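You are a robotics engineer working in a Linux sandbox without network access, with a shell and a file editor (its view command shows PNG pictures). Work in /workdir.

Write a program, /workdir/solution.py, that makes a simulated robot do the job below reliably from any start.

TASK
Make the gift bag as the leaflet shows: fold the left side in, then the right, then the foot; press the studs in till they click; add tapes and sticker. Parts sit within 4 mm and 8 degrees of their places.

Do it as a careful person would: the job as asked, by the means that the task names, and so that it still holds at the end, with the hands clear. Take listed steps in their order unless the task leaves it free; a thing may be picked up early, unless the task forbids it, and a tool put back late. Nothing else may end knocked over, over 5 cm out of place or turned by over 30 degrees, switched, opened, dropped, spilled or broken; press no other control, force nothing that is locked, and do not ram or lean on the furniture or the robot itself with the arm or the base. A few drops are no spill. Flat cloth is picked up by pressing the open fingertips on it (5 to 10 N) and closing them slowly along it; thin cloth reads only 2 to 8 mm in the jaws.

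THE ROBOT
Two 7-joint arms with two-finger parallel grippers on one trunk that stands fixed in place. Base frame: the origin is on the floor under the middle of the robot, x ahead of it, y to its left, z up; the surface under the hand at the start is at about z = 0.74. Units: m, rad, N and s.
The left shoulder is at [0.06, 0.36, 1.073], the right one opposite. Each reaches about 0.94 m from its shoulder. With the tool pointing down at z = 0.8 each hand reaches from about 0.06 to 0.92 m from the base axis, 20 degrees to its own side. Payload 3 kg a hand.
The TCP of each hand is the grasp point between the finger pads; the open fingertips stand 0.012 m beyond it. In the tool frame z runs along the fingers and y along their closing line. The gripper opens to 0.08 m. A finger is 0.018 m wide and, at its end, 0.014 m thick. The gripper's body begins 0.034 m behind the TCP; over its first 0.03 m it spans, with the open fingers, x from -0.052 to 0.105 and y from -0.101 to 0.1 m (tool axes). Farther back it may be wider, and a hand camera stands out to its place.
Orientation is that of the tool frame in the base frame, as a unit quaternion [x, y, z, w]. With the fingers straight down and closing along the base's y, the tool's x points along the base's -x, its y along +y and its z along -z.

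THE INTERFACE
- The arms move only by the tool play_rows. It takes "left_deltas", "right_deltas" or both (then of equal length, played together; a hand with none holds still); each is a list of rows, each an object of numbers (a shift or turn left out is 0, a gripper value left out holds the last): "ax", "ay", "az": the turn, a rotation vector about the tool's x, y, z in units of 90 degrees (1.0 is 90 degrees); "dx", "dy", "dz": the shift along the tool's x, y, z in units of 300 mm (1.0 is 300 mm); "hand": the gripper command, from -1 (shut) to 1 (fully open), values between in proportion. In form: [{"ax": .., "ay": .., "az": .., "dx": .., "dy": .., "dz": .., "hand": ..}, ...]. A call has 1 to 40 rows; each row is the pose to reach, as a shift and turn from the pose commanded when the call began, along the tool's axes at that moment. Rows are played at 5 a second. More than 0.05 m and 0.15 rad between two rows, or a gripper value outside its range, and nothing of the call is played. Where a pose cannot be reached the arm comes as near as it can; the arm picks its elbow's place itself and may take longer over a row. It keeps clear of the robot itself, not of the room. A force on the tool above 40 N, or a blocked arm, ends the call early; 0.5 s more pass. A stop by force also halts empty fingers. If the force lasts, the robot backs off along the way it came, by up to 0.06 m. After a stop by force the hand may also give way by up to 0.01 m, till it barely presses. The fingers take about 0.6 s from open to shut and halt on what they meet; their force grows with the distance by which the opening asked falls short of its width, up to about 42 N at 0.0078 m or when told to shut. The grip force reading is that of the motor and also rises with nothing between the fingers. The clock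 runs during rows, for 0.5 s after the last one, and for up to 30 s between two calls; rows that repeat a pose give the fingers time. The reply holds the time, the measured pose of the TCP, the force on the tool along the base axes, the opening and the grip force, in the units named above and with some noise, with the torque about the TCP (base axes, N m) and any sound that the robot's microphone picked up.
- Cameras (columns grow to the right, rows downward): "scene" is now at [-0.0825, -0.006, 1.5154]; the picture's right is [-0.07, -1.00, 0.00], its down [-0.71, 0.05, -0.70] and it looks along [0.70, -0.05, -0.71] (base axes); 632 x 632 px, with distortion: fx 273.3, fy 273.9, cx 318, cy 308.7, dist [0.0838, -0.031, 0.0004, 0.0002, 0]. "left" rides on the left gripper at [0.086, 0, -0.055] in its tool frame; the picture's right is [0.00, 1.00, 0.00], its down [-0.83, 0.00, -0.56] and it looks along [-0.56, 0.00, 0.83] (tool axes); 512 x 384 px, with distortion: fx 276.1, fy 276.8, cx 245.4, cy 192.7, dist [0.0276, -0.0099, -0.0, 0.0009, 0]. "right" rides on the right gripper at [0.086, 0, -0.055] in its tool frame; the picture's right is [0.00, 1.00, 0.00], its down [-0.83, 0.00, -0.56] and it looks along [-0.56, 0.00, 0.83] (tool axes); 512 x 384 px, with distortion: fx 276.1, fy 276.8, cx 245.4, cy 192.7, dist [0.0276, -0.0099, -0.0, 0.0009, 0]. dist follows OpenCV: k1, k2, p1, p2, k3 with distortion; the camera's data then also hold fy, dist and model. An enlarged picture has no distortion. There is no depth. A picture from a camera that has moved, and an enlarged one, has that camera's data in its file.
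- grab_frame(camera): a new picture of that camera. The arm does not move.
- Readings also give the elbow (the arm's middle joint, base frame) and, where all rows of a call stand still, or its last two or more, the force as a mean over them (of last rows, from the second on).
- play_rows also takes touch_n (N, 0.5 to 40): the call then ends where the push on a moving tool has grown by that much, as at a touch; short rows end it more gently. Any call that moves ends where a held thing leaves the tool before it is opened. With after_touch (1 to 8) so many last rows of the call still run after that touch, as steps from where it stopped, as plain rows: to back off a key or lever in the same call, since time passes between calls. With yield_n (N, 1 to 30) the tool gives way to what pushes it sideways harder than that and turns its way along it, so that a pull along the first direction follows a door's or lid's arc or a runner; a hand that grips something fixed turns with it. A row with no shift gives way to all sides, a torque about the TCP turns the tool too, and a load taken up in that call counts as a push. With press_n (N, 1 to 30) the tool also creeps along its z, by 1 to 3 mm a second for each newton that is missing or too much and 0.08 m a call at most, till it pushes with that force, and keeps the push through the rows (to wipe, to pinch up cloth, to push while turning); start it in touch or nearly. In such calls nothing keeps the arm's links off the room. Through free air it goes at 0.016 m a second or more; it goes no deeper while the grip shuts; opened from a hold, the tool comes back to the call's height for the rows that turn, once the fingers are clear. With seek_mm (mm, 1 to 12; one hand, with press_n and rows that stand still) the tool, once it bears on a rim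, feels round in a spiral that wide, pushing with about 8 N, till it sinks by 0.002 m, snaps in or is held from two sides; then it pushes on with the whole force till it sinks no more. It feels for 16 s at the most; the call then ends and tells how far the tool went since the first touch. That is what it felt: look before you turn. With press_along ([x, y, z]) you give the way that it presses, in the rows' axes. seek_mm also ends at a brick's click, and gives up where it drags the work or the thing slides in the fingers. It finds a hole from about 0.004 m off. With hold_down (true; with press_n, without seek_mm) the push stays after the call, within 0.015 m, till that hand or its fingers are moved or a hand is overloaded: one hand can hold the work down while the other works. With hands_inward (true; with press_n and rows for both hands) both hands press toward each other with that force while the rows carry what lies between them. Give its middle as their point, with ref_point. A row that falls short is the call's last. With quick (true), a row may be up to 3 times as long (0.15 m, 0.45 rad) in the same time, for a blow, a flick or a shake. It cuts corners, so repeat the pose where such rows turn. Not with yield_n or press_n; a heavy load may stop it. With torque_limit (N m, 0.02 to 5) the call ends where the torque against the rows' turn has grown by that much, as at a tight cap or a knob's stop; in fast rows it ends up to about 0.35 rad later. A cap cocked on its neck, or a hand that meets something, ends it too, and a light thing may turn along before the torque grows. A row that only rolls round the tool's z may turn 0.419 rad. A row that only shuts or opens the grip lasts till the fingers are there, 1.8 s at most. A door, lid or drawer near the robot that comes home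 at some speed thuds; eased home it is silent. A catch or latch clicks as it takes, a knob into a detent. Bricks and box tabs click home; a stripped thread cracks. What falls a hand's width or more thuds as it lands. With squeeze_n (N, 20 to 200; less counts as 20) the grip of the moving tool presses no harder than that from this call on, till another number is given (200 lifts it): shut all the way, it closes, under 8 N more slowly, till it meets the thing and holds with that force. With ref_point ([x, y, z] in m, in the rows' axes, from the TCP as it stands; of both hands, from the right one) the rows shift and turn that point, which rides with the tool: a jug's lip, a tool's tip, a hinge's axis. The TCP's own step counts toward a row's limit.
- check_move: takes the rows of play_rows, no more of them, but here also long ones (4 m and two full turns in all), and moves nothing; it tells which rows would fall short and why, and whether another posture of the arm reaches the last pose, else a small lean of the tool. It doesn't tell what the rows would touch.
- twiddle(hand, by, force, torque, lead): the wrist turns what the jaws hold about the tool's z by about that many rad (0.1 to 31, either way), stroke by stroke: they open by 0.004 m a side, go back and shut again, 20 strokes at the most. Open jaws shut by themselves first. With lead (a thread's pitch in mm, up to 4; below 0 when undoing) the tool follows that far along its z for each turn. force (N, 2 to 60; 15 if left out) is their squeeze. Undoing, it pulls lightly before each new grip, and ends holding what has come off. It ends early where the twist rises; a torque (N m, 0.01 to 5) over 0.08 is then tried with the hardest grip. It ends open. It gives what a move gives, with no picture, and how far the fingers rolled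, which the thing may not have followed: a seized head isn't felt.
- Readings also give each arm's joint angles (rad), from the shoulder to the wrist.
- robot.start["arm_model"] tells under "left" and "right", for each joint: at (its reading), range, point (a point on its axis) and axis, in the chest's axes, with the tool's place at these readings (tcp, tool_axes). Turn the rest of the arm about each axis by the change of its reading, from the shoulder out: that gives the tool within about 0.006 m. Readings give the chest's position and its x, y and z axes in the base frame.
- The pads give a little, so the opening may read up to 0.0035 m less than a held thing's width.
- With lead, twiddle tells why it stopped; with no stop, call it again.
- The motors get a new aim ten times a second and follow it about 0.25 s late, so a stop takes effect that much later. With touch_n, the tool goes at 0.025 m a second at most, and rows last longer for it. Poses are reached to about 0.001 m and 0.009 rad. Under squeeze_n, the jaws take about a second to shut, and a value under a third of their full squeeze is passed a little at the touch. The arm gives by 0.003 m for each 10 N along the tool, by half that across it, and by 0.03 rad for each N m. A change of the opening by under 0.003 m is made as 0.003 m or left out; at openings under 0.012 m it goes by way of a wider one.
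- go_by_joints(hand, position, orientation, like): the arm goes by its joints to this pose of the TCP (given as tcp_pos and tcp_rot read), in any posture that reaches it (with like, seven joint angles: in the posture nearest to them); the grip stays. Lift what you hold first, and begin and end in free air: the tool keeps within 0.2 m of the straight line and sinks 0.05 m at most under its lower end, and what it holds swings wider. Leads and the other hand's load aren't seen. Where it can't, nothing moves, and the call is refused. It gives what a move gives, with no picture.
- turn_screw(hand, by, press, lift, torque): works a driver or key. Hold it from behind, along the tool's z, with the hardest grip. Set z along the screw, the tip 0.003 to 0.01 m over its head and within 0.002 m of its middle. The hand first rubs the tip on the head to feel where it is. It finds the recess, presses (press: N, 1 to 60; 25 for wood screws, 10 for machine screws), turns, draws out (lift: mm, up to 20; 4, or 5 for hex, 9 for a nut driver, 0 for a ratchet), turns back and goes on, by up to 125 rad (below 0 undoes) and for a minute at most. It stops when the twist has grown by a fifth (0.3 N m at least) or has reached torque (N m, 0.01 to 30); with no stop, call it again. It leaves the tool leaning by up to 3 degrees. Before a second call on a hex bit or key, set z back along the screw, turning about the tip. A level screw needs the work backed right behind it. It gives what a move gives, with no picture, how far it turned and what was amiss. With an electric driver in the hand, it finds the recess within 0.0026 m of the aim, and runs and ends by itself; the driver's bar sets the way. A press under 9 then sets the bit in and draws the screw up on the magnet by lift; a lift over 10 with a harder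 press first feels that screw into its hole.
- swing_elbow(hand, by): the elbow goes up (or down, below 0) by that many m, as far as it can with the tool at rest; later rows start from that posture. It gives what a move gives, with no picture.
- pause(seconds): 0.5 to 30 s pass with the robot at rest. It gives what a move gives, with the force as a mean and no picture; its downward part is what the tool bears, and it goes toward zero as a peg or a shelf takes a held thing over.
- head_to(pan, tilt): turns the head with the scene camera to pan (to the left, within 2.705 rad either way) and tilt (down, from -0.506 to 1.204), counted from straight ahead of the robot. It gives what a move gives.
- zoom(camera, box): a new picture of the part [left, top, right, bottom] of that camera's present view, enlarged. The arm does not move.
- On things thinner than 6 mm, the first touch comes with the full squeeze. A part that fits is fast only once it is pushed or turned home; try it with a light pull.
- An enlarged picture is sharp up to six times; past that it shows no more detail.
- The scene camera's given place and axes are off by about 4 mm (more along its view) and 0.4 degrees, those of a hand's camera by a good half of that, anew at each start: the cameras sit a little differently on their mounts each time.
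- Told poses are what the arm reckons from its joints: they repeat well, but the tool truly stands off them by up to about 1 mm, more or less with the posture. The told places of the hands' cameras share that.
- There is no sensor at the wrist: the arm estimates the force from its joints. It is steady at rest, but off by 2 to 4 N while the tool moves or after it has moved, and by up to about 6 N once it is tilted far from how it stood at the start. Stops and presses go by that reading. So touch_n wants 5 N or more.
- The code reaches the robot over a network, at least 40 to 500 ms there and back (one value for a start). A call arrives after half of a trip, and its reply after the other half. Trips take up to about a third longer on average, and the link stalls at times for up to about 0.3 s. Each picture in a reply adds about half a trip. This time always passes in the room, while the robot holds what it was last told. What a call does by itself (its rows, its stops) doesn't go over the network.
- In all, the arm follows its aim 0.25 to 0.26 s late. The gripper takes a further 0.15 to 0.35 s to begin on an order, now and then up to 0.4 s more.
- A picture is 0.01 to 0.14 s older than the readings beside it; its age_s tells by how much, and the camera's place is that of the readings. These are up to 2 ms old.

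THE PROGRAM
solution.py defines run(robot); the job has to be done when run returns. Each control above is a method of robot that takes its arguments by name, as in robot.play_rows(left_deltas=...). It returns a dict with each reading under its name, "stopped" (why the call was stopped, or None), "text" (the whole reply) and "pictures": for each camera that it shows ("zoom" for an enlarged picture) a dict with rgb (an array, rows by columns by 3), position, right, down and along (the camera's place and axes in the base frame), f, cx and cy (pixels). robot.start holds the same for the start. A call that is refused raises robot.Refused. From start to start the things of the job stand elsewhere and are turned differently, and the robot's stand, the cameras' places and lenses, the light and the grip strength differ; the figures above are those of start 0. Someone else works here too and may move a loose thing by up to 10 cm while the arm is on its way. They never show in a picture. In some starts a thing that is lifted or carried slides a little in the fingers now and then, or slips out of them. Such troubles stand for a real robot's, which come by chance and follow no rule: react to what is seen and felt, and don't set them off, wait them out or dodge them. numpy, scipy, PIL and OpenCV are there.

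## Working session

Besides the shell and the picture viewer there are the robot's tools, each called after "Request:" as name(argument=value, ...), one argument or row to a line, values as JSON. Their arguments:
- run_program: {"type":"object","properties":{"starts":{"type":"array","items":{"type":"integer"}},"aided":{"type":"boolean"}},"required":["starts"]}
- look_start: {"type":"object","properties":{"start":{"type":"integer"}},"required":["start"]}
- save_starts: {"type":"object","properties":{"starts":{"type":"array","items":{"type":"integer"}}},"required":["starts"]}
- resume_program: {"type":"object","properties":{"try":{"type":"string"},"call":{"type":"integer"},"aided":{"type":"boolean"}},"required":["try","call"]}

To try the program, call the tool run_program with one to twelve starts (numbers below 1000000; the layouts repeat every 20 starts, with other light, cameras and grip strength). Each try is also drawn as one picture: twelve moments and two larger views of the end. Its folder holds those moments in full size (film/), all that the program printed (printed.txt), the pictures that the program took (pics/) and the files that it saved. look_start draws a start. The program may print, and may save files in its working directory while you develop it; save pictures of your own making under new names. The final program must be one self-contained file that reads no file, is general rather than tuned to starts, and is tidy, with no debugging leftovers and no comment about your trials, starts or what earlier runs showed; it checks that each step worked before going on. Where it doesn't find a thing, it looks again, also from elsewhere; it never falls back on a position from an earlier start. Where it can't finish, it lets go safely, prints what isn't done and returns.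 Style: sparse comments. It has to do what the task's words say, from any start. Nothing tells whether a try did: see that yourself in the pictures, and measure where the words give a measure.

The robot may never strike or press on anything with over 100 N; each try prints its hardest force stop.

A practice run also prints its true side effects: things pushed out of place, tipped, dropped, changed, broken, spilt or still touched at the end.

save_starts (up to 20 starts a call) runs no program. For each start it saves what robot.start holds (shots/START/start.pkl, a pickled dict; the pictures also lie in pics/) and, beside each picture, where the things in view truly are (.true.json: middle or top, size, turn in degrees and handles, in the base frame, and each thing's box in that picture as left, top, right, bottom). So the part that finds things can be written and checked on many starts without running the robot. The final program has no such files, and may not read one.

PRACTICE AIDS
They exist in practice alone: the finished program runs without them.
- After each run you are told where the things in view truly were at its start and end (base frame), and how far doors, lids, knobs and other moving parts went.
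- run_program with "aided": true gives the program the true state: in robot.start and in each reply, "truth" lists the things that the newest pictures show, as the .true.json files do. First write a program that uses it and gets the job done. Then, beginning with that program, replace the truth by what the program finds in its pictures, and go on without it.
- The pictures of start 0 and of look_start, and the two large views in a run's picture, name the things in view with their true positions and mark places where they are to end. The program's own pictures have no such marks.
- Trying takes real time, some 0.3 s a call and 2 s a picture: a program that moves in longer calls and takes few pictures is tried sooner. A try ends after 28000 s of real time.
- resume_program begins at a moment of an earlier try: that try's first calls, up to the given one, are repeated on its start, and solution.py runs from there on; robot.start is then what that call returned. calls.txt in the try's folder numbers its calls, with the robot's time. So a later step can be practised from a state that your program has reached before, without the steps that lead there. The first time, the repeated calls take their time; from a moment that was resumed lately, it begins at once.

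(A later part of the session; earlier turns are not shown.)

```bash
cd /workdir; cat src/30_sheet.py src/35_parts.py
```

```text
# ---------------------------------------------------------------- the sheet

class Sheet:
    """The panel's middle (top face), its yaw and the three flaps' angles."""

    PANEL = np.array([(-HALF_U, -HALF_V), (HALF_U, -HALF_V), (HALF_U, HALF_V), (-HALF_U, HALF_V)])
    WING = np.array([(0, 0.0023 - HALF_V), (SIDE, 0.0023 - HALF_V), (SIDE, HALF_V), (0, HALF_V)])
    TAPERED = np.array([(0, -HALF_U), (FOOT, FOOT_TAPER - HALF_U), (FOOT, HALF_U - FOOT_TAPER), (0, HALF_U)])
    OUTLINES = (WING * (1, -1), WING, TAPERED, PANEL)

    def __init__(self, state):
        self.state = np.array(state, float)
        self.centre, self.yaw, self.angles = self.state[:3], self.state[3], self.state[4:]
        self.u, self.v = heading(self.yaw), heading(self.yaw + np.pi / 2)

    def at(self, u, v, height=0.0):
        return self.centre + self.u * u + self.v * v + Z * height

    def local(self, points):
        return (points - self.centre) @ np.c_[self.u, self.v, Z]

    def moved(self, centre, yaw):
        return Sheet(np.r_[centre, yaw, self.angles])

    def bent(self, flap, angle):
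        state = self.state.copy()
        state[4 + flap] = angle
        return Sheet(state)

    def hinge(self, flap):
        """The middle of a flap's fold line and the level direction in which the open flap points."""
        out = (-self.u, self.u, -self.v)[flap]
        return self.centre + out * (HALF_V if flap == FOOT_FLAP else HALF_U) + Z * HINGE_RISE[flap], out

    def frames(self):
        """Origin and axes of the left, right and foot flap and of the panel; the last axis leaves the inner face."""
        frames = []
        for flap, angle in enumerate(self.angles):
            origin, out = self.hinge(flap)
            normal = Z * np.cos(angle) - out * np.sin(angle)
            frames.append([origin - HINGE_RISE[flap] * normal, out * np.cos(angle) + Z * np.sin(angle),
                           (-out[1], out[0], 0.0), normal])
        return np.array(frames + [[self.centre, self.u, self.v, Z]])

    def points(self, faces, spots):
        frames = self.frames()[faces]
        return frames[..., 0, :] + frames[..., 1, :] * spots[..., :1] + frames[..., 2, :] * spots[..., 1:]

    def faces(self):
        return [self.points(k, outline) for k, outline in enumerate(self.OUTLINES)]

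    def boxes(self):
        return [Box(Pose(frame[0], frame[1:].T), np.r_[outline.min(0), 0], np.r_[outline.max(0), 0])
                for frame, outline in zip(self.frames(), self.OUTLINES)]

    def agreement(self, view):
        """The area (m2) in which the view shows the pale inside or the vivid print as this state would."""
        faces, frames = self.faces(), self.frames()
        gain = np.zeros(view.hidden.shape, np.float32)
        for k in (3, 0, 1, 2):
            inner = (view.eye.at - frames[k, 0]) @ frames[k, 3] > 0
            mask = view.cover([faces[k]]) & ~view.hidden
            gain[mask] = 2 * view.paper[mask] - view.vivid[mask] - 1 if inner else 2 * view.vivid[mask] - 1
        return gain.sum() / view.scale(self.centre) ** 2

    def outline(self, view, reach):
        """Finds the silhouette in a view: faces, spots on them, normals and pixels, and how many were sought."""
        faces, spots, ahead = [], [], []
        for k, corners in enumerate(self.OUTLINES):
            for a, b in zip(corners, np.roll(corners, -1, axis=0)):
                for s in np.arange(0.004, np.linalg.norm(b - a) - 0.003, 0.004):
                    faces.append(k)
                    spots.append(a + unit(b - a) * s)
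                    ahead.append(a + unit(b - a) * (s + 0.001))
        faces, spots, corners = np.array(faces), np.array(spots), np.array(self.faces())
        pixels, normals = view.normals(self.points(faces, spots), self.points(faces, np.array(ahead)), corners.mean(1)[faces])
        scale = view.scale(self.centre)
        keep = view.shows(pixels, 6) & view.shows(pixels + 3 * normals, 3)
        for polygon, gap in product(view.project(corners), (0.3, 2.0, 2.0 + 0.003 * scale)):
            keep &= depth_in(polygon, pixels + normals * gap) < 0
        faces, spots, pixels, normals = faces[keep], spots[keep], pixels[keep], normals[keep]
        if not keep.any():
            return faces, spots, normals, pixels, 0
        found, good = view.edges(view.paper, pixels, normals, max(reach * scale, 2.5))
        good &= view.shows(found, 5)
        return faces[good], spots[good], normals[good], found[good], len(good)


def outline_misses(view, sheet, marks, shift=0.0):
    faces, spots, normals, found, _ = marks
    return np.sum((view.project(sheet.points(faces, spots) + shift) - found) * normals, axis=1) / view.scale(sheet.centre)


def fit_sheet(views, sheet, reaches=(0.012, 0.005, 0.0025)):
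    """Fits the sheet's silhouette to the views. Gives the sheet and the share of its outline that was seen."""
    prior, scaled = sheet.state, np.zeros(7)
    slack = np.r_[0.01, 0.01, 0.0001, 0.1, 0.06, 0.06, 0.08]

    def misses(scaled):
        return np.concatenate([outline_misses(view, Sheet(prior + scaled * slack), mark) for view, mark in zip(views, marks)])

    for reach in reaches:
        marks = [Sheet(prior + scaled * slack).outline(view, reach) for view in views]
        if sum(len(mark[0]) for mark in marks) < 15:
            return sheet, 0.0
        scaled = solve(lambda x: misses(x) / 0.0015, scaled, reach / 0.006)
    state = prior + scaled * slack
    state[4:] = np.clip(state[4:], 0.0, np.pi)
    return Sheet(state), np.sum(np.abs(misses(scaled)) < 0.0013) / sum(mark[4] for mark in marks)


def read_angle(views, sheet, flap):
    """The sheet with that flap at the angle which the views agree with best."""
    trials = [sheet.bent(flap, angle) for angle in rad(np.r_[10:130:10, 130:181:4])]
    return max(trials, key=lambda trial: sum(trial.agreement(view) for view in views))


def foot_angle(views, sheet):
    """The angle at which two views show the same print on the foot's outer face, or None."""
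    spots = np.array(list(product(np.linspace(0.012, FOOT - 0.003, 14), np.linspace(-0.07, 0.07, 80))))

    def likeness(angle):
        points = sheet.bent(FOOT_FLAP, angle).points(FOOT_FLAP, spots)
        prints = [view.sample(np.dstack([view.green, view.warm]), view.project(points)[None])[0] for view in views]
        return unit((prints[0] - prints[0].mean(0)).ravel()) @ unit((prints[1] - prints[1].mean(0)).ravel())

    angle = max(rad(np.arange(80, 181, 2)), key=likeness)
    return angle if likeness(angle) > 0.6 else None


def find_sheet(view, guesses, span, swing):
    """Looks for the sheet round some guesses. Gives it with the share of its outline that was seen."""
    found = []
    for guess in guesses:
        solids = guess.moved(np.zeros(3), 0.0).faces()
        matches = view.match(view.paper, solids, guess.centre, guess.yaw + np.arange(-swing, swing + 0.01, 0.08), span, 0.005)
        _, centre, yaw = matches[0]
        _, centre, yaw = view.match(view.paper, solids, centre, yaw + np.linspace(-0.09, 0.09, 7), 0.03, 0.003)[0]
        found.append(fit_sheet([view], guess.moved(centre, yaw)))
    return max(found, key=lambda item: item[0].agreement(view) + 0.01 * item[1])


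# ---------------------------------------------------------------- the cameras' seats

CAMERA = Pose((0.086, 0, -0.055), np.c_[(0, 1, 0), (-0.8265, 0, -0.5629), (-0.5629, 0, 0.8265)])
HAND_SLACK = (0.002, 0.002, 0.003, 0.004, 0.004, 0.004)
HEAD_SLACK = (0.004, 0.004, 0.012, 0.007, 0.007, 0.007)
# Edges of a wide open finger's pad that its camera sees, in the tool's axes.
PAD_EDGES = np.array([[(8.32, 41.53, 9.13), (8.7, 49.73, 8.97)], [(8.7, 49.73, 8.97), (8.99, 49.63, -7.98)],
                      [(8.03, 47.64, -7.51), (-8.09, 48.13, -7.05)], [(-8.09, 48.13, -7.05), (-8.33, 41.06, -6.68)]]) / 1000


def pad_marks(view, reach):
    """Points on the finger pads' outlines, with their normals and the pixels where they were found."""
    edges = view.told.world(CAMERA.local(np.stack([PAD_EDGES, PAD_EDGES * (1, -1, 1)])))
    starts, ends = edges[:, :, :1], edges[:, :, 1:]
    points = (starts + (ends - starts) * np.linspace(0.22, 0.78, 5)[:, None]).reshape(-1, 3)
    middles = np.repeat(edges.mean((1, 2)), 20, axis=0)
    pixels, normals = view.normals(points, np.repeat(ends.reshape(-1, 3), 5, axis=0), middles)
    level = np.median(view.sample(view.light, view.project(0.7 * middles + 0.3 * points)[None]))
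    found, good = view.edges(1 - ramp(view.light / max(level, 0.02), 1.3, 1.7), pixels, normals, reach)
    return points[good], normals[good], found[good]


def fit_mounts(views, sheet):
    """Finds how each camera sits, from the sheet's outline and the open fingers. Gives mounts, sheet and shares."""
    cameras = sorted({view.camera for view in views})
    slack = np.concatenate([(0.01, 0.01, 0.003, 0.1, 0.06, 0.06, 0.08)] + [np.full(3 * len(views), 0.0005)]
                           + [HEAD_SLACK if name == "scene" else HAND_SLACK for name in cameras])

    def apply(scaled):
        x = scaled * slack
        mounts = dict(zip(cameras, x[7 + 3 * len(views):].reshape(-1, 6)))
        for view in views:
            view.set_mount(mounts[view.camera])
        return mounts, Sheet(sheet.state + x[:7]), x[7:7 + 3 * len(views)].reshape(-1, 3)

    def misses(scaled):
        _, trial, shifts = apply(scaled)
        return np.concatenate(
            [outline_misses(view, trial, mark, shift) / 0.0009 for view, mark, shift in zip(views, marks, shifts)]
            + [np.sum((view.project(points) - found) * normals, axis=1) / 0.7 for view, (points, normals, found) in pads])

    scaled = np.zeros(len(slack))
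    for reach, pad_reach, width in ((0.016, 0, 6.0), (0.007, 0, 2.0), (0.004, 9, 4.0), (0.003, 3, 1.0)):
        _, fitted, _ = apply(scaled)
        marks = [fitted.outline(view, reach) for view in views]
        pads = [(view, pad_marks(view, pad_reach)) for view in views if pad_reach and view.camera != "scene"]
        scaled = solve(misses, scaled, width, 3)
    mounts, fitted, shifts = apply(scaled)
    shares = [np.sum(np.abs(outline_misses(view, fitted, mark, shift)) < 0.0013) / max(mark[4], 1)
              for view, mark, shift in zip(views, marks, shifts)]
    return mounts, fitted, shares


# ---------------------------------------------------------------- the other things on the table

RACK_TOP = 0.045
RESTING_TILTS = rad([0, 33, -33, 92, -92, 180])
# Colour, and the box in the thing's own axes: tilt, low corner and high corner.
FIXTURES = {"leaflet": ("foreign", rad(-30), (-0.21, 0, 0), (0.21, 0, 0.305)),
            "stud holder": ("wood", 0.0, (-0.018, -0.07, 0), (0.018, 0.07, 0.016)),
            "tape holder": ("foreign", 0.0, (-0.025, -0.095, 0), (0.025, 0.095, RACK_TOP))}


def find_fixture(view, name, table_z, last=None):
    """The thing's box, or None. It is sought near its last place if it has one."""
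    colour, tilt, low, high = FIXTURES[name]
    solid = Box(Pose(np.zeros(3), turn(X * tilt)), low, high).points()
    centre, span = (WORK_AREA.mean(0), 0.6) if last is None else (last.pose.at, 0.14)
    centre, yaw, swing = np.r_[centre[:2], table_z], -np.pi / 2, np.pi / 2
    for _ in range(2):
        score, pose = view.find(getattr(view, colour), [solid], centre, yaw, span, swing, 0.002)
        centre, yaw, span, swing = pose.at, wrap(azimuth(pose.axes[:, 0]), -np.pi / 2), 0.05, 0.3
    return Box(Pose(centre, pose.axes @ turn(X * tilt)), low, high) if score > 0.08 else None


def find_table(view, table_z):
    """The outline of the table's top, as far as it is in view."""
    bare = ((view.foreign < 0.4) & (view.light > 0.45) & ~view.hidden).astype(np.uint8)
    patches = blobs(cv2.morphologyEx(bare, cv2.MORPH_OPEN, disc(9)), 1500)
    if not patches:
        raise Trouble("the table isn't in view")
    hull = cv2.convexHull(np.vstack([patch for patch in patches if len(patch) > 0.2 * len(patches[0])]).astype(np.float32))
    outline = view.meet(view.rays(cv2.approxPolyDP(hull, 2.0, True)[:, 0]), table_z)
    # The near edge's face has the top's colour.
    return outline + X * 0.012 * (outline[:, :1] < outline[:, 0].min() + 0.08)


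def label_corners(label):
    _, _, length, width, _ = label
    return np.array(list(product((-length / 2, length / 2), (-width / 2, width / 2), [0.0])))


def find_label(view, label, centre, yaw, span, cell):
    """Looks for a tape or the sticker lying level. Gives the score and its pose."""
    return view.find(getattr(view, label[1]), [label_corners(label)], centre, yaw, span, 0.25, cell)


class Stud:
    """The middle of a stud's head, and its axis from the pin to the top."""

    PROFILE = np.array([(0.9, -9.0), (1.6, -8.0), (6.8, -5.0), (7.0, -4.5), (7.0, 2.5), (6.5, 3.7), (5.2, 4.5), (0, 5.0)]) / 1000

    def __init__(self, centre, axis=Z):
        self.centre, self.axis = np.array(centre, float), unit(axis)
        self.tilt = np.arccos(np.clip(self.axis[2], -1, 1))

    def extent(self, directions):
        """How far it reaches from the head's middle in each direction."""
        along = (directions @ self.axis)[..., None]
        return (self.PROFILE[:, 0] * np.sqrt(np.maximum(1 - along ** 2, 0)) + self.PROFILE[:, 1] * along).max(-1)

    def points(self):
        return self.centre + 0.007 * np.array([heading(a) + Z * h for a in np.arange(8) * np.pi / 4 for h in (-0.7, 0.7)])


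def gold_patches(view, level, least):
    """Patches of gold that cover at least that share of a stud, each with its place on a level."""
    found = []
    for patch in blobs(cv2.morphologyEx((view.gold > 0.5).astype(np.uint8) * ~view.hidden, cv2.MORPH_CLOSE, disc(3)), 6):
        place = view.meet(view.rays(patch.mean(0)), level)[0]
        if least < len(patch) / (np.pi * (0.007 * view.scale(place)) ** 2) < 4:
            found.append((place, patch))
    return found


def stud_outline(view, near, screens):
    """The normals of planes through the camera that graze a stud, save where one of the boxes screens it."""
    patches = [item for item in gold_patches(view, near[2], 0.3) if apart(item[0], near) < 0.02]
    if not patches:
        return NO_POINTS
    place, patch = min(patches, key=lambda item: apart(item[0], near))
    ways = np.array([heading(a)[:2] for a in np.arange(48) * np.pi / 24])
    steps = np.linspace(-0.001, 0.003, 41) * view.scale(place)
    lines = patch[np.argmax(patch @ ways.T, axis=0)][:, None] + ways[:, None] * steps[:, None]
    # Its wall mirrors the table, so the edge lies where the last of the yellow fades.
    yellow = view.sample(view.warm + 0.6 * view.green, lines)
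    yellow = yellow - yellow[:, -6:].mean(1, keepdims=True) > 0.17
    rim = lines[np.arange(len(ways)), len(steps) - 1 - np.argmax(yellow[:, ::-1], axis=1)]
    rays = view.rays(rim)
    good = yellow.any(1) & view.shows(lines[:, -1])
    for box in screens:
        good &= ~box.blocks(view.eye.at, view.eye.at + rays * (view.eye.local(place)[2] - 0.006), 0.0015)
    planes = np.cross(view.rays(rim + ways[:, ::-1] * (-1, 1)), rays)[good]
    return planes / np.linalg.norm(planes, axis=1, keepdims=True)


def streak(view, point):
    """The depth of the darkest thin upright line near a point."""
    scale = view.scale(point)
    grey = cv2.GaussianBlur(np.log(view.rgb[..., 0] + view.rgb[..., 1] + 30), (0, 0), 0.0003 * scale)
    spots = np.array([spot for spot in product(np.linspace(-0.003, 0.003, 31), repeat=2) if np.hypot(*spot) < 0.003])
    left, middle, right = (view.sample(grey, view.project(point) + (spots + (side, 0)) * scale) for side in (-0.0008, 0, 0.0008))
    return np.max(left + right - 2 * middle)


def fit_stud(views, near, screens):
    """Fits a stud to its silhouettes in close views from different sides. Gives it, or None."""
    outlines = [stud_outline(view, near, screens) for view in views]
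    counts = [len(outline) for outline in outlines]
    if sorted(counts)[-2] < 24:
        return None
    normals = np.vstack(outlines)
    eyes = np.repeat([view.eye.at for view in views], counts, axis=0)
    sights = np.repeat([view.eye.axes[:, :2] for view in views], counts, axis=0)

    def stud(x, axes):
        return Stud(near + 0.02 * x[:3], axes @ (x[3], x[4], 0.5))

    def misses(x, axes):
        # The last numbers let each silhouette slide a little in its picture.
        trial, slides = stud(x, axes), 0.0005 * np.repeat(x[5:].reshape(-1, 2), counts, axis=0)
        centres = trial.centre + np.einsum("nij,nj->ni", sights, slides)
        overlap = np.sum(normals * (centres - eyes), axis=1) + trial.extent(normals)
        return overlap / np.where(overlap > 0, 0.0005, 0.00025)

    fits = []
    for tilt, way in [(0, 0), (np.pi, 0)] + list(product(rad([35, 90, 135]), np.arange(6) * np.pi / 3)):
        axes, x = turn(heading(way) * tilt), np.zeros(5 + 2 * len(views))
        for width in (100.0, 1.5):
            x = solve(lambda x: misses(x, axes), x, width, 4)
        unlikely = 0.15 * ramp(np.abs(RESTING_TILTS - stud(x, axes).tilt).min(), rad(10), rad(20))
        fits.append(((np.sum(np.minimum(misses(x, axes) ** 2, 4)) + x[5:] @ x[5:]) / len(normals) + unlikely, stud(x, axes)))
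    misfit, best = min(fits, key=lambda fit: fit[0])
    if abs(best.axis[2]) > 0.7:
        # On end, the outline is nearly the same both ways up; only a pin shows dark edges on the top.
        top = best.centre + 0.005 * np.sign(best.axis[2]) * best.axis
        inverted = np.mean([streak(view, top) for view, count in zip(views, counts) if count >= 24]) > 0.35
        fits = [fit for fit in fits if fit[1].axis[2] * (-1 if inverted else 1) > 0.7]
        misfit, best = min(fits, key=lambda fit: fit[0], default=(9.0, None))
    return best if misfit < 1.2 else None
```

```bash
cd /workdir; cat src/40_arm.py src/50_table.py
```

```text
# ---------------------------------------------------------------- the robot

TIP = 0.012
WIDE = 0.08
REST_JOINTS = (0.1, -0.59, -0.38, 2.52, -0.22, 1.18, -0.13)


def pointing(yaw=0.0, pitch=0.0, roll=0.0):
    """Tool axes with the fingers down. At no yaw the camera is on the robot's side; pitch raises it."""
    return turn(Z * yaw) @ np.diag([-1.0, 1.0, -1.0]) @ turn(Y * pitch) @ turn(X * roll)


def placing(point, axes, target):
    """The pose that brings a point of the tool to a target."""
    return Pose(target - axes @ np.asarray(point, float), axes)


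def hand_boxes(pose, width):
    """The fingers (the first four boxes), the body, the camera and the wrist."""
    fingers = [((-half, side * width / 2, near), (half, side * (width / 2 + thick), far)) for side in (-1, 1)
               for half, thick, near, far in ((0.009, 0.014, -0.012, TIP), (0.011, 0.027, -0.034, -0.012))]
    body = [((-0.033, -0.102, -0.11), (0.033, 0.102, -0.034)), ((-0.052, -0.102, -0.11), (0.0, 0.102, -0.044)),
            ((0.0, -0.035, -0.11), (0.106, 0.035, -0.034)), ((-0.06, -0.06, -0.26), (0.06, 0.06, -0.11))]
    return [Box(pose, low, high) for low, high in fingers + body]


def surface(boxes, spacing=0.012):
    return np.vstack([box.points(spacing) for box in boxes])


def between(start, way, step):
    """Poses along straight legs, at most `step` apart."""
    poses = []
    for a, b in zip([start] + way, way):
        twist = a.turn_to(b)
        count = int(max(np.linalg.norm(b.at - a.at) / step, np.linalg.norm(twist) / min(0.14, 20 * step)) + 0.999) or 1
        poses += [Pose(a.at + (b.at - a.at) * k / count, a.axes @ turn(twist * k / count)) for k in range(1, count + 1)]
    return poses


class Arm:
    def __init__(self, rig, side, sign):
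        self.rig, self.side, self.sign = rig, side, sign
        self.shoulder = np.array([0.06, 0.36 * sign, 1.073])
        self.rest = Pose((0.42, 0.48 * sign, 1.1), pointing())
        self.aim = self.pose

    def read(self, name):
        return self.rig.readings[f"{self.side}_{name}"]

    @property
    def pose(self):
        return Pose(self.read("tcp_pos"), Rotation.from_quat(self.read("tcp_rot")).as_matrix())

    @property
    def width(self):
        return self.read("width")

    @property
    def load(self):
        return self.read("contact_force")[2]

    def links(self):
        """Points round the upper arm and round the forearm."""
        ball = 0.085 * np.array([unit(corner) for corner in product((-1, 0, 1), repeat=3)])
        joints = self.shoulder, np.array(self.read("elbow")), self.pose.world(-0.207 * Z)
        return [np.vstack([a + ball, b + ball]) for a, b in zip(joints, joints[1:])]

    def settle(self):
        """Brings the elbow of a resting arm back over its shoulder, out of the head's view."""
        if np.abs(np.subtract(self.read("joint angles"), REST_JOINTS)).max() > 0.45:
            self.rig.call("go_by_joints", hand=self.side, position=self.rest.at.tolist(),
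                          orientation=Rotation.from_matrix(self.rest.axes).as_quat().tolist(), like=list(REST_JOINTS))
            self.aim = self.pose

    def yaw(self, pose):
        """The hand's turn about the vertical, within the range that its wrist has."""
        _, _, z, w = Rotation.from_matrix(pose.axes @ pointing().T).as_quat()
        return wrap(2 * np.arctan2(z, w), -1.22 * self.sign)

    def span(self, pose):
        x, y, z = pose.local(self.shoulder)
        return np.hypot(np.hypot(x, y) - 0.088, z + 0.207)

    def slack(self, pose):
        """How far the wrist is from the limits of its reach; from the near one, also with the hand lifted."""
        return min(0.715 - self.span(pose), self.span(pose) - 0.185, self.span(pose + Z * 0.1) - 0.185)

    def can_turn(self, pose):
        return -3.45 < self.sign * (self.yaw(pose) - azimuth(pose.world(-0.207 * Z) - self.shoulder)) < 1.9

    def row(self, pose, width):
        numbers = np.r_[self.aim.local(pose.at) / 0.3, self.aim.turn_to(pose) / (np.pi / 2)]
        row = dict(zip(("dx", "dy", "dz", "ax", "ay", "az"), numbers.tolist()))
        return row if width is None else {**row, "hand": float(2 * width / WIDE - 1)}

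    def move(self, *way, step=0.045, width=None, **options):
        self.rig.play({self: list(way)}, step, {self: width}, **options)

    def grip(self, width):
        self.move(self.aim, width=width)

    def lift(self, back=Z, distance=0.05):
        self.move(self.aim + back * 0.3 * distance, self.aim + back * distance, step=0.012)

    def press(self, touch, force):
        """Comes down to a pose in which the tool just touches, and bears on it with about that force."""
        self.move(self.aim + Z * (touch.at[2] + 0.005 - self.aim.at[2]), step=0.012)
        idle, depth = self.load, 0.0
        self.move(touch + Z * 0.001, step=0.002)
        while self.load - idle < force - 2.0:
            if depth > 0.018:
                raise Trouble("the hand finds nothing to press on")
            depth += max(0.00014 * (force - max(self.load - idle, 0.0)), 0.0008)
            self.move(touch + Z * -depth, step=0.002)

    def route(self, goal, cloud, low, margin):
        """A way to a pose that keeps a margin from the obstacles, and at least at height `low`."""
        start, yaws = self.aim, (self.yaw(self.aim), self.yaw(goal))
        if apart(start.at, goal.at) < 0.02 and np.linalg.norm(start.turn_to(goal)) < 0.2:
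            return [goal]

        def room(poses):
            return min(clearance(hand_boxes(pose, self.width), cloud) for pose in poses)

        wanted = min(margin, room([start, goal]) - 0.002)
        for top in low + margin * np.array([0, 1, 2, 3, 4, 6, 8, 11]):
            way = [pose + Z * max(top - pose.at[2], 0.0) for pose in (start, goal)]
            if abs(yaws[1] - yaws[0]) > 2.0:
                middle = Pose((way[0].at + way[1].at) / 2, pointing(np.mean(yaws)))
                way.insert(1, middle)
            if room(between(way[0], way[1:], margin)) >= wanted:
                break
        return way + [goal]


class Rig:
    """The robot's calls, with the latest readings and how the cameras sit."""

    def __init__(self, robot):
        self.robot, self.readings, self.clicks = robot, robot.start, 0
        self.arms = self.left, self.right = Arm(self, "left", 1), Arm(self, "right", -1)
        self.mounts = {camera: np.zeros(6) for camera in ("left", "right", "scene")}
        self.tints, self.gaze = {}, None
        self.lenses = {camera: View(robot.start["pictures"][camera], camera, np.zeros(6)) for camera in self.mounts}

    def call(self, name, **arguments):
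        try:
            reply = getattr(self.robot, name)(**arguments)
        except self.robot.Refused as refusal:
            raise Trouble(f"{name} was refused: {refusal}") from None
        if "left_tcp_pos" in reply:
            self.readings = reply
        self.clicks += any(line.startswith("heard") and ("snap" in line or "click" in line) for line in reply["text"].splitlines())
        return reply

    def play(self, ways, step, widths, **options):
        """Moves hands along their ways. A hand's width is one for all rows, or one for each."""
        tracks = {arm: between(arm.aim, way, step) for arm, way in ways.items()}
        length = max(map(len, tracks.values()))
        for first in range(0, length, 40):
            numbers = range(first, min(first + 40, length))
            rows = {f"{arm.side}_deltas": [arm.row(nth(track, k), nth(np.atleast_1d(widths.get(arm)), k)) for k in numbers]
                    for arm, track in tracks.items()}
            stopped = self.call("play_rows", **rows, **options)["stopped"]
            for arm, track in tracks.items():
                arm.aim = arm.pose if stopped else nth(track, numbers[-1])
            if stopped:
                raise Trouble(f"the move stopped ({stopped})")

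    def travel(self, goals, cloud, low, widths, margin=0.025):
        """Takes hands through free air and checks that they got there."""
        for limit in (0.0015, 0.004, 0.004, 0.004):
            self.play({arm: arm.route(goal, cloud, low, margin) for arm, goal in goals.items()}, 1.8 * margin, widths)
            goals = {arm: goal for arm, goal in goals.items()
                     if np.linalg.norm(arm.pose.at - goal.at) + 0.08 * np.linalg.norm(arm.pose.turn_to(goal)) > limit + 0.001}
            if not goals:
                return
            for arm in goals:
                arm.aim = arm.pose
        raise Trouble("a hand doesn't get to its place")

    def turn_head(self, gaze):
        if gaze != self.gaze:
            self.call("head_to", pan=gaze[0], tilt=gaze[1])
            self.gaze, self.lenses["scene"] = gaze, self.picture("scene")

    def picture(self, camera, around=None):
        """A new view, enlarged round some points if they are given. What the arms cover is hidden in it."""
        if around is None:
            picture = self.call("grab_frame", camera=camera)["pictures"][camera]
        else:
            lens = self.lenses[camera]
            if camera != "scene":
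                around = lens.told.world(CAMERA.local(getattr(self, camera).pose.local(around)))
            pixels, size = lens.project(around), np.array(lens.hidden.shape[::-1])
            half = size * np.clip(np.max(np.ptp(pixels, axis=0) / size), 0.17, 0.99) / 2
            middle = np.clip((pixels.min(0) + pixels.max(0)) / 2, half, size - half)
            picture = self.call("zoom", camera=camera, box=np.r_[middle - half, middle + half].astype(int).tolist())["pictures"]["zoom"]
        view = View(picture, camera, self.mounts[camera], self.tints.get(camera))
        self.tints.setdefault(camera, view.tint)
        boxes = [box for arm in self.arms for box in hand_boxes(arm.pose, arm.width)[:4 if arm.side == camera else None]]
        links = [link for arm in self.arms if arm.side != camera for link in arm.links()]
        view.hidden = view.cover([box.points(0.04) for box in boxes] + links, 4)
        return view


# ---------------------------------------------------------------- keeping track of the table

GAZES = ((0.0, 0.9), (0.0, 0.75), (0.25, 0.9), (-0.25, 0.9))


class Workplace:
    """Knows where things lie, looks at them, and moves the hands among them."""

    def __init__(self, robot):
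        self.rig = Rig(robot)
        self.left, self.right = self.rig.arms
        self.table_z, self.table, self.overview = TABLE_Z, None, None
        self.sheet, self.fixtures, self.studs = None, {}, []
        self.unsure_flap, self.picker, self.held, self.sought = None, self.left, None, []
        self.filled, self.laid, self.carrying, self.flaws = [], [], set(), []

    def fixed(self):
        """Points on the fixtures, on the strips' free ends and on the wall behind the table."""
        boxes = list(self.fixtures.values())
        if "tape holder" in self.fixtures:
            boxes.append(Box(self.fixtures["tape holder"].pose, (-0.052, -0.08, RACK_TOP), (0.0, 0.08, RACK_TOP)))
        back = self.table[:, 0].max() + 0.01
        wall = Box(Pose(Z * self.table_z, np.eye(3)), (back, -0.7, 0.0), (back, 0.7, 0.45))
        return np.vstack([box.points(0.012) for box in boxes] + [wall.points(0.04)])

    def obstacles(self, but=None):
        studs = [Stud(place).points() for place in self.studs if but is None or apart(place, but) > 0.012]
        return np.vstack([self.fixed()] + studs)

    def bag_boxes(self, sheet):
        frame = Pose(sheet.centre, np.c_[sheet.u, sheet.v, Z])
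        return sheet.boxes() + [Box(frame, (u - 0.007, v - 0.007, 0), (u + 0.007, v + 0.007, 0.015)) for u, v in self.filled]

    def everything(self):
        if self.sheet is None:
            return NO_POINTS
        return np.vstack([self.obstacles(), surface(self.bag_boxes(self.sheet))])

    def travel(self, arm, goal, width=None, low=0.07):
        """Takes one hand to a pose while the other rests."""
        other = self.left if arm is self.right else self.right
        self.park([other])
        self.rig.travel({arm: goal}, self.everything(), self.table_z + low, {arm: width})

    def park(self, arms):
        goals = {arm: arm.rest for arm in arms if np.linalg.norm(arm.aim.at - arm.rest.at) > 0.005}
        if goals:
            low = self.table_z + (0.1 if self.sheet else 0.36)
            self.rig.travel(goals, self.everything(), low, {})
        for arm in goals:
            arm.settle()

    def picture(self, camera, around=None, margin=0.0):
        """A view in which all that lies farther than a margin beyond the table is hidden."""
        view = self.rig.picture(camera, around)
        rows, columns = np.indices(view.hidden.shape)[:, ::4, ::4]
        ground = view.meet(view.rays(np.dstack([columns, rows]).astype(float)), self.table_z)
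        beyond = (depth_in(self.table, ground) < -margin).reshape(rows.shape).astype(np.uint8)
        view.hidden |= cv2.resize(beyond, view.hidden.shape[::-1], interpolation=cv2.INTER_NEAREST) > 0
        return view

    def survey(self):
        """Parks the hands and maps the table with the head's camera."""
        self.park(self.rig.arms)
        for gaze in GAZES:
            self.rig.turn_head(gaze)
            view = self.overview = self.rig.picture("scene", WORK_AREA)
            self.table = find_table(view, self.table_z)
            view.hidden = view.hidden | ~view.cover([self.table], 1)
            if self.locate_sheet(view):
                break
        else:
            raise Trouble("the sheet isn't to be seen")
        unseen = view.hidden
        view.hidden = unseen | view.cover(self.sheet.faces(), 2)
        for name in FIXTURES:
            box = find_fixture(view, name, self.table_z, self.fixtures.get(name))
            if box:
                self.fixtures[name] = box
                view.hidden |= view.cover([box.points()], 1)
        view.hidden = unseen
        self.studs = []
        self.note_studs(view, 0.3)
        if len(self.studs) + len(self.filled) < len(STUD_PLACES):
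            near_holder = list(product(self.sheet.centre[0] + np.array([-0.15, 0.15]), (-0.2, 0.48), [self.table_z]))
            self.note_studs(self.picture("scene", np.array(near_holder)), 0.15)

    def locate_sheet(self, view):
        if self.sheet is None:
            anywhere = [Sheet([*WORK_AREA.mean(0)[:2], self.table_z + 0.001, yaw, *OPEN_ANGLES]) for yaw in (-np.pi / 2, np.pi / 2)]
            searches = [(anywhere, 0.5, np.pi / 2)]
        else:
            flap = self.unsure_flap
            states = [self.sheet] if flap is None else [self.sheet.bent(flap, a) for a in (OPEN_ANGLES[flap], 1.8, 2.55, 3.05)]
            searches = [(states, 0.13, 0.56), (states, 0.45, 1.2)]
        for guesses, span, swing in searches:
            sheet, share = find_sheet(view, guesses, span, swing)
            if self.unsure_flap is not None:
                sheet, share = fit_sheet([view], read_angle([view], sheet, self.unsure_flap))
            if share > 0.4:
                self.sheet = sheet
                return True
        return False

    def note_studs(self, view, least):
        """Adds the loose studs that a view shows."""
        printed = [box for name, box in self.fixtures.items() if name != "tape holder"]
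        for place, _ in gold_patches(view, self.table_z + 0.009, least):
            known = self.studs + [self.sheet.at(u, v) for u, v in self.filled]
            if (depth_in(self.table, place) > 0 and all(apart(place, spot) > 0.015 for spot in known)
                    and not any(box.blocks(view.eye.at, place[None], -0.002 * (box.low[1] < 0))[0] for box in printed)):
                self.studs.append(place)

    def viewpoint(self, arm, target, distance, yaw, taken=()):
        """A free pose near that yaw from which the hand's camera has the target in its middle, or None."""
        cloud = self.everything()
        for change, pitch, factor in sorted(product((0, -0.25, 0.25, -0.5, 0.5), (0, -0.2, 0.2, -0.4), (1.0, 1.2)),
                                            key=lambda option: abs(option[0]) + abs(option[1]) + option[2]):
            pose = placing(CAMERA.world(Z * distance * factor), pointing(yaw + change, pitch), target)
            if (arm.slack(pose) > 0.02 and arm.can_turn(pose) and clearance(hand_boxes(pose, WIDE), cloud) > 0.02
                    and all(abs(wrap(yaw + change - other)) > 0.6 for other in taken)):
                return pose
        return None

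    def viewpoints(self, arm, target, distance, yaws, width=None):
        """Takes a hand in turn to each side of a target that it can get to."""
        taken = []
        for yaw in yaws:
            pose = self.viewpoint(arm, target, distance, yaw, taken)
            if pose is not None:
                self.travel(arm, pose, width)
                taken.append(arm.yaw(pose))
                yield pose

    def looks(self, arm, *arguments, **options):
        return (self.picture(arm.side) for _ in self.viewpoints(arm, *arguments, **options))

    def calibrate(self):
        """Finds how the three cameras sit and how high the table is, by looking at the sheet from all sides."""
        self.survey()
        sheet = self.sheet
        views = [self.picture("scene", np.vstack(sheet.faces()) + 0.2 * (np.vstack(sheet.faces()) - sheet.centre))]
        for arm in self.rig.arms:
            views += self.looks(arm, sheet.centre, 0.3, arm.sign * np.array([-1.2, 0.0, 1.2]), width=WIDE)
        mounts, sheet, shares = fit_mounts(views, sheet)
        if len(mounts) < 3 or min(shares) < 0.45:
            raise Trouble("the views of the sheet don't agree")
        self.rig.mounts, self.sheet, self.table_z = mounts, sheet, sheet.centre[2] - 0.001

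    def sheet_in(self, views, reaches):
        """The sheet as close views show it against the bare table, or None."""
        for view in views:
            view.hidden |= view.cover([box.points(0.04) for box in self.fixtures.values()], 6)
        sheet, share = fit_sheet(views, self.sheet, reaches)
        return sheet if share > 0.45 else None

    def refit(self, views):
        sheet = self.sheet_in(views, (0.012, 0.005, 0.0025))
        if sheet is None:
            raise Trouble("the sheet isn't where it was")
        self.sheet = sheet

    def sheet_in_place(self, arm):
        seen = self.sheet_in([self.picture(arm.side)], (0.005, 0.0025))
        return seen is not None and apart(seen.centre, self.sheet.centre) < 0.006

    def confirm_sheet(self, arm):
        if not self.sheet_in_place(arm):
            raise Trouble("the sheet has moved")

    def free_shift(self, cloud, sheets, hands, supports, clutter=NO_POINTS):
        """The shortest shift of the sheet that leaves room for a step. Gives it, its cost, and the room as things are.

        The step takes the sheet through `sheets` and the arms through `hands` (arm, pose, width); `supports` must stay on the table.
        """
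        crowd = np.vstack([cloud, clutter])
        own, swept = self.bag_boxes(self.sheet), [box for sheet in sheets for box in self.bag_boxes(sheet)]
        tools = [box for _, pose, width in hands for box in hand_boxes(pose, width)]

        def room(shift, floor):
            margin = min([depth_in(self.table, supports + shift).min() - 0.01] + [arm.slack(pose + shift) for arm, pose, _ in hands])
            for boxes, points in ((swept, crowd - shift), (tools, cloud - shift)):
                for box in boxes:
                    if margin < floor:
                        return margin
                    margin = min(margin, box.gap(points))
            return margin

        best, least = np.zeros(3), np.inf
        snug = min(clearance(own, cloud), 0.004) - 0.001
        for shift in sorted((X * x + Y * y for x, y in product(np.arange(-20, 21) / 100, np.arange(-30, 31) / 100)), key=np.linalg.norm):
            length = np.linalg.norm(shift)
            if length > least:
                break
            cost = length + 12 * max(0.022 - room(shift, 0.022 - (least - length) / 12), 0.0)
            if cost < least and all(clearance(own, cloud - shift * part) >= snug for part in (0.15, 0.3, 0.5, 0.75)):
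                best, least = shift, cost
        return best, least, room(np.zeros(3), -1.0)

    def drag(self, shift):
        """Slides the sheet along the table under shut fingertips."""
        layers = 0.0013 * np.sum(self.sheet.angles > 2.0)
        touch = placing(Z * TIP, pointing(), self.sheet.at(0, -0.005, layers))
        arm = max((arm for arm in self.rig.arms if arm not in self.carrying),
                  key=lambda arm: min(arm.slack(touch), arm.slack(touch + shift)))
        self.travel(arm, touch + Z * 0.09, 0.0)
        self.refit([self.picture(arm.side)])
        arm.press(touch, 15.0)
        arm.move(arm.aim + shift * 1.08, step=0.012)
        arm.lift()
        self.sheet = self.sheet.moved(self.sheet.centre + shift, self.sheet.yaw)
        self.survey()
```

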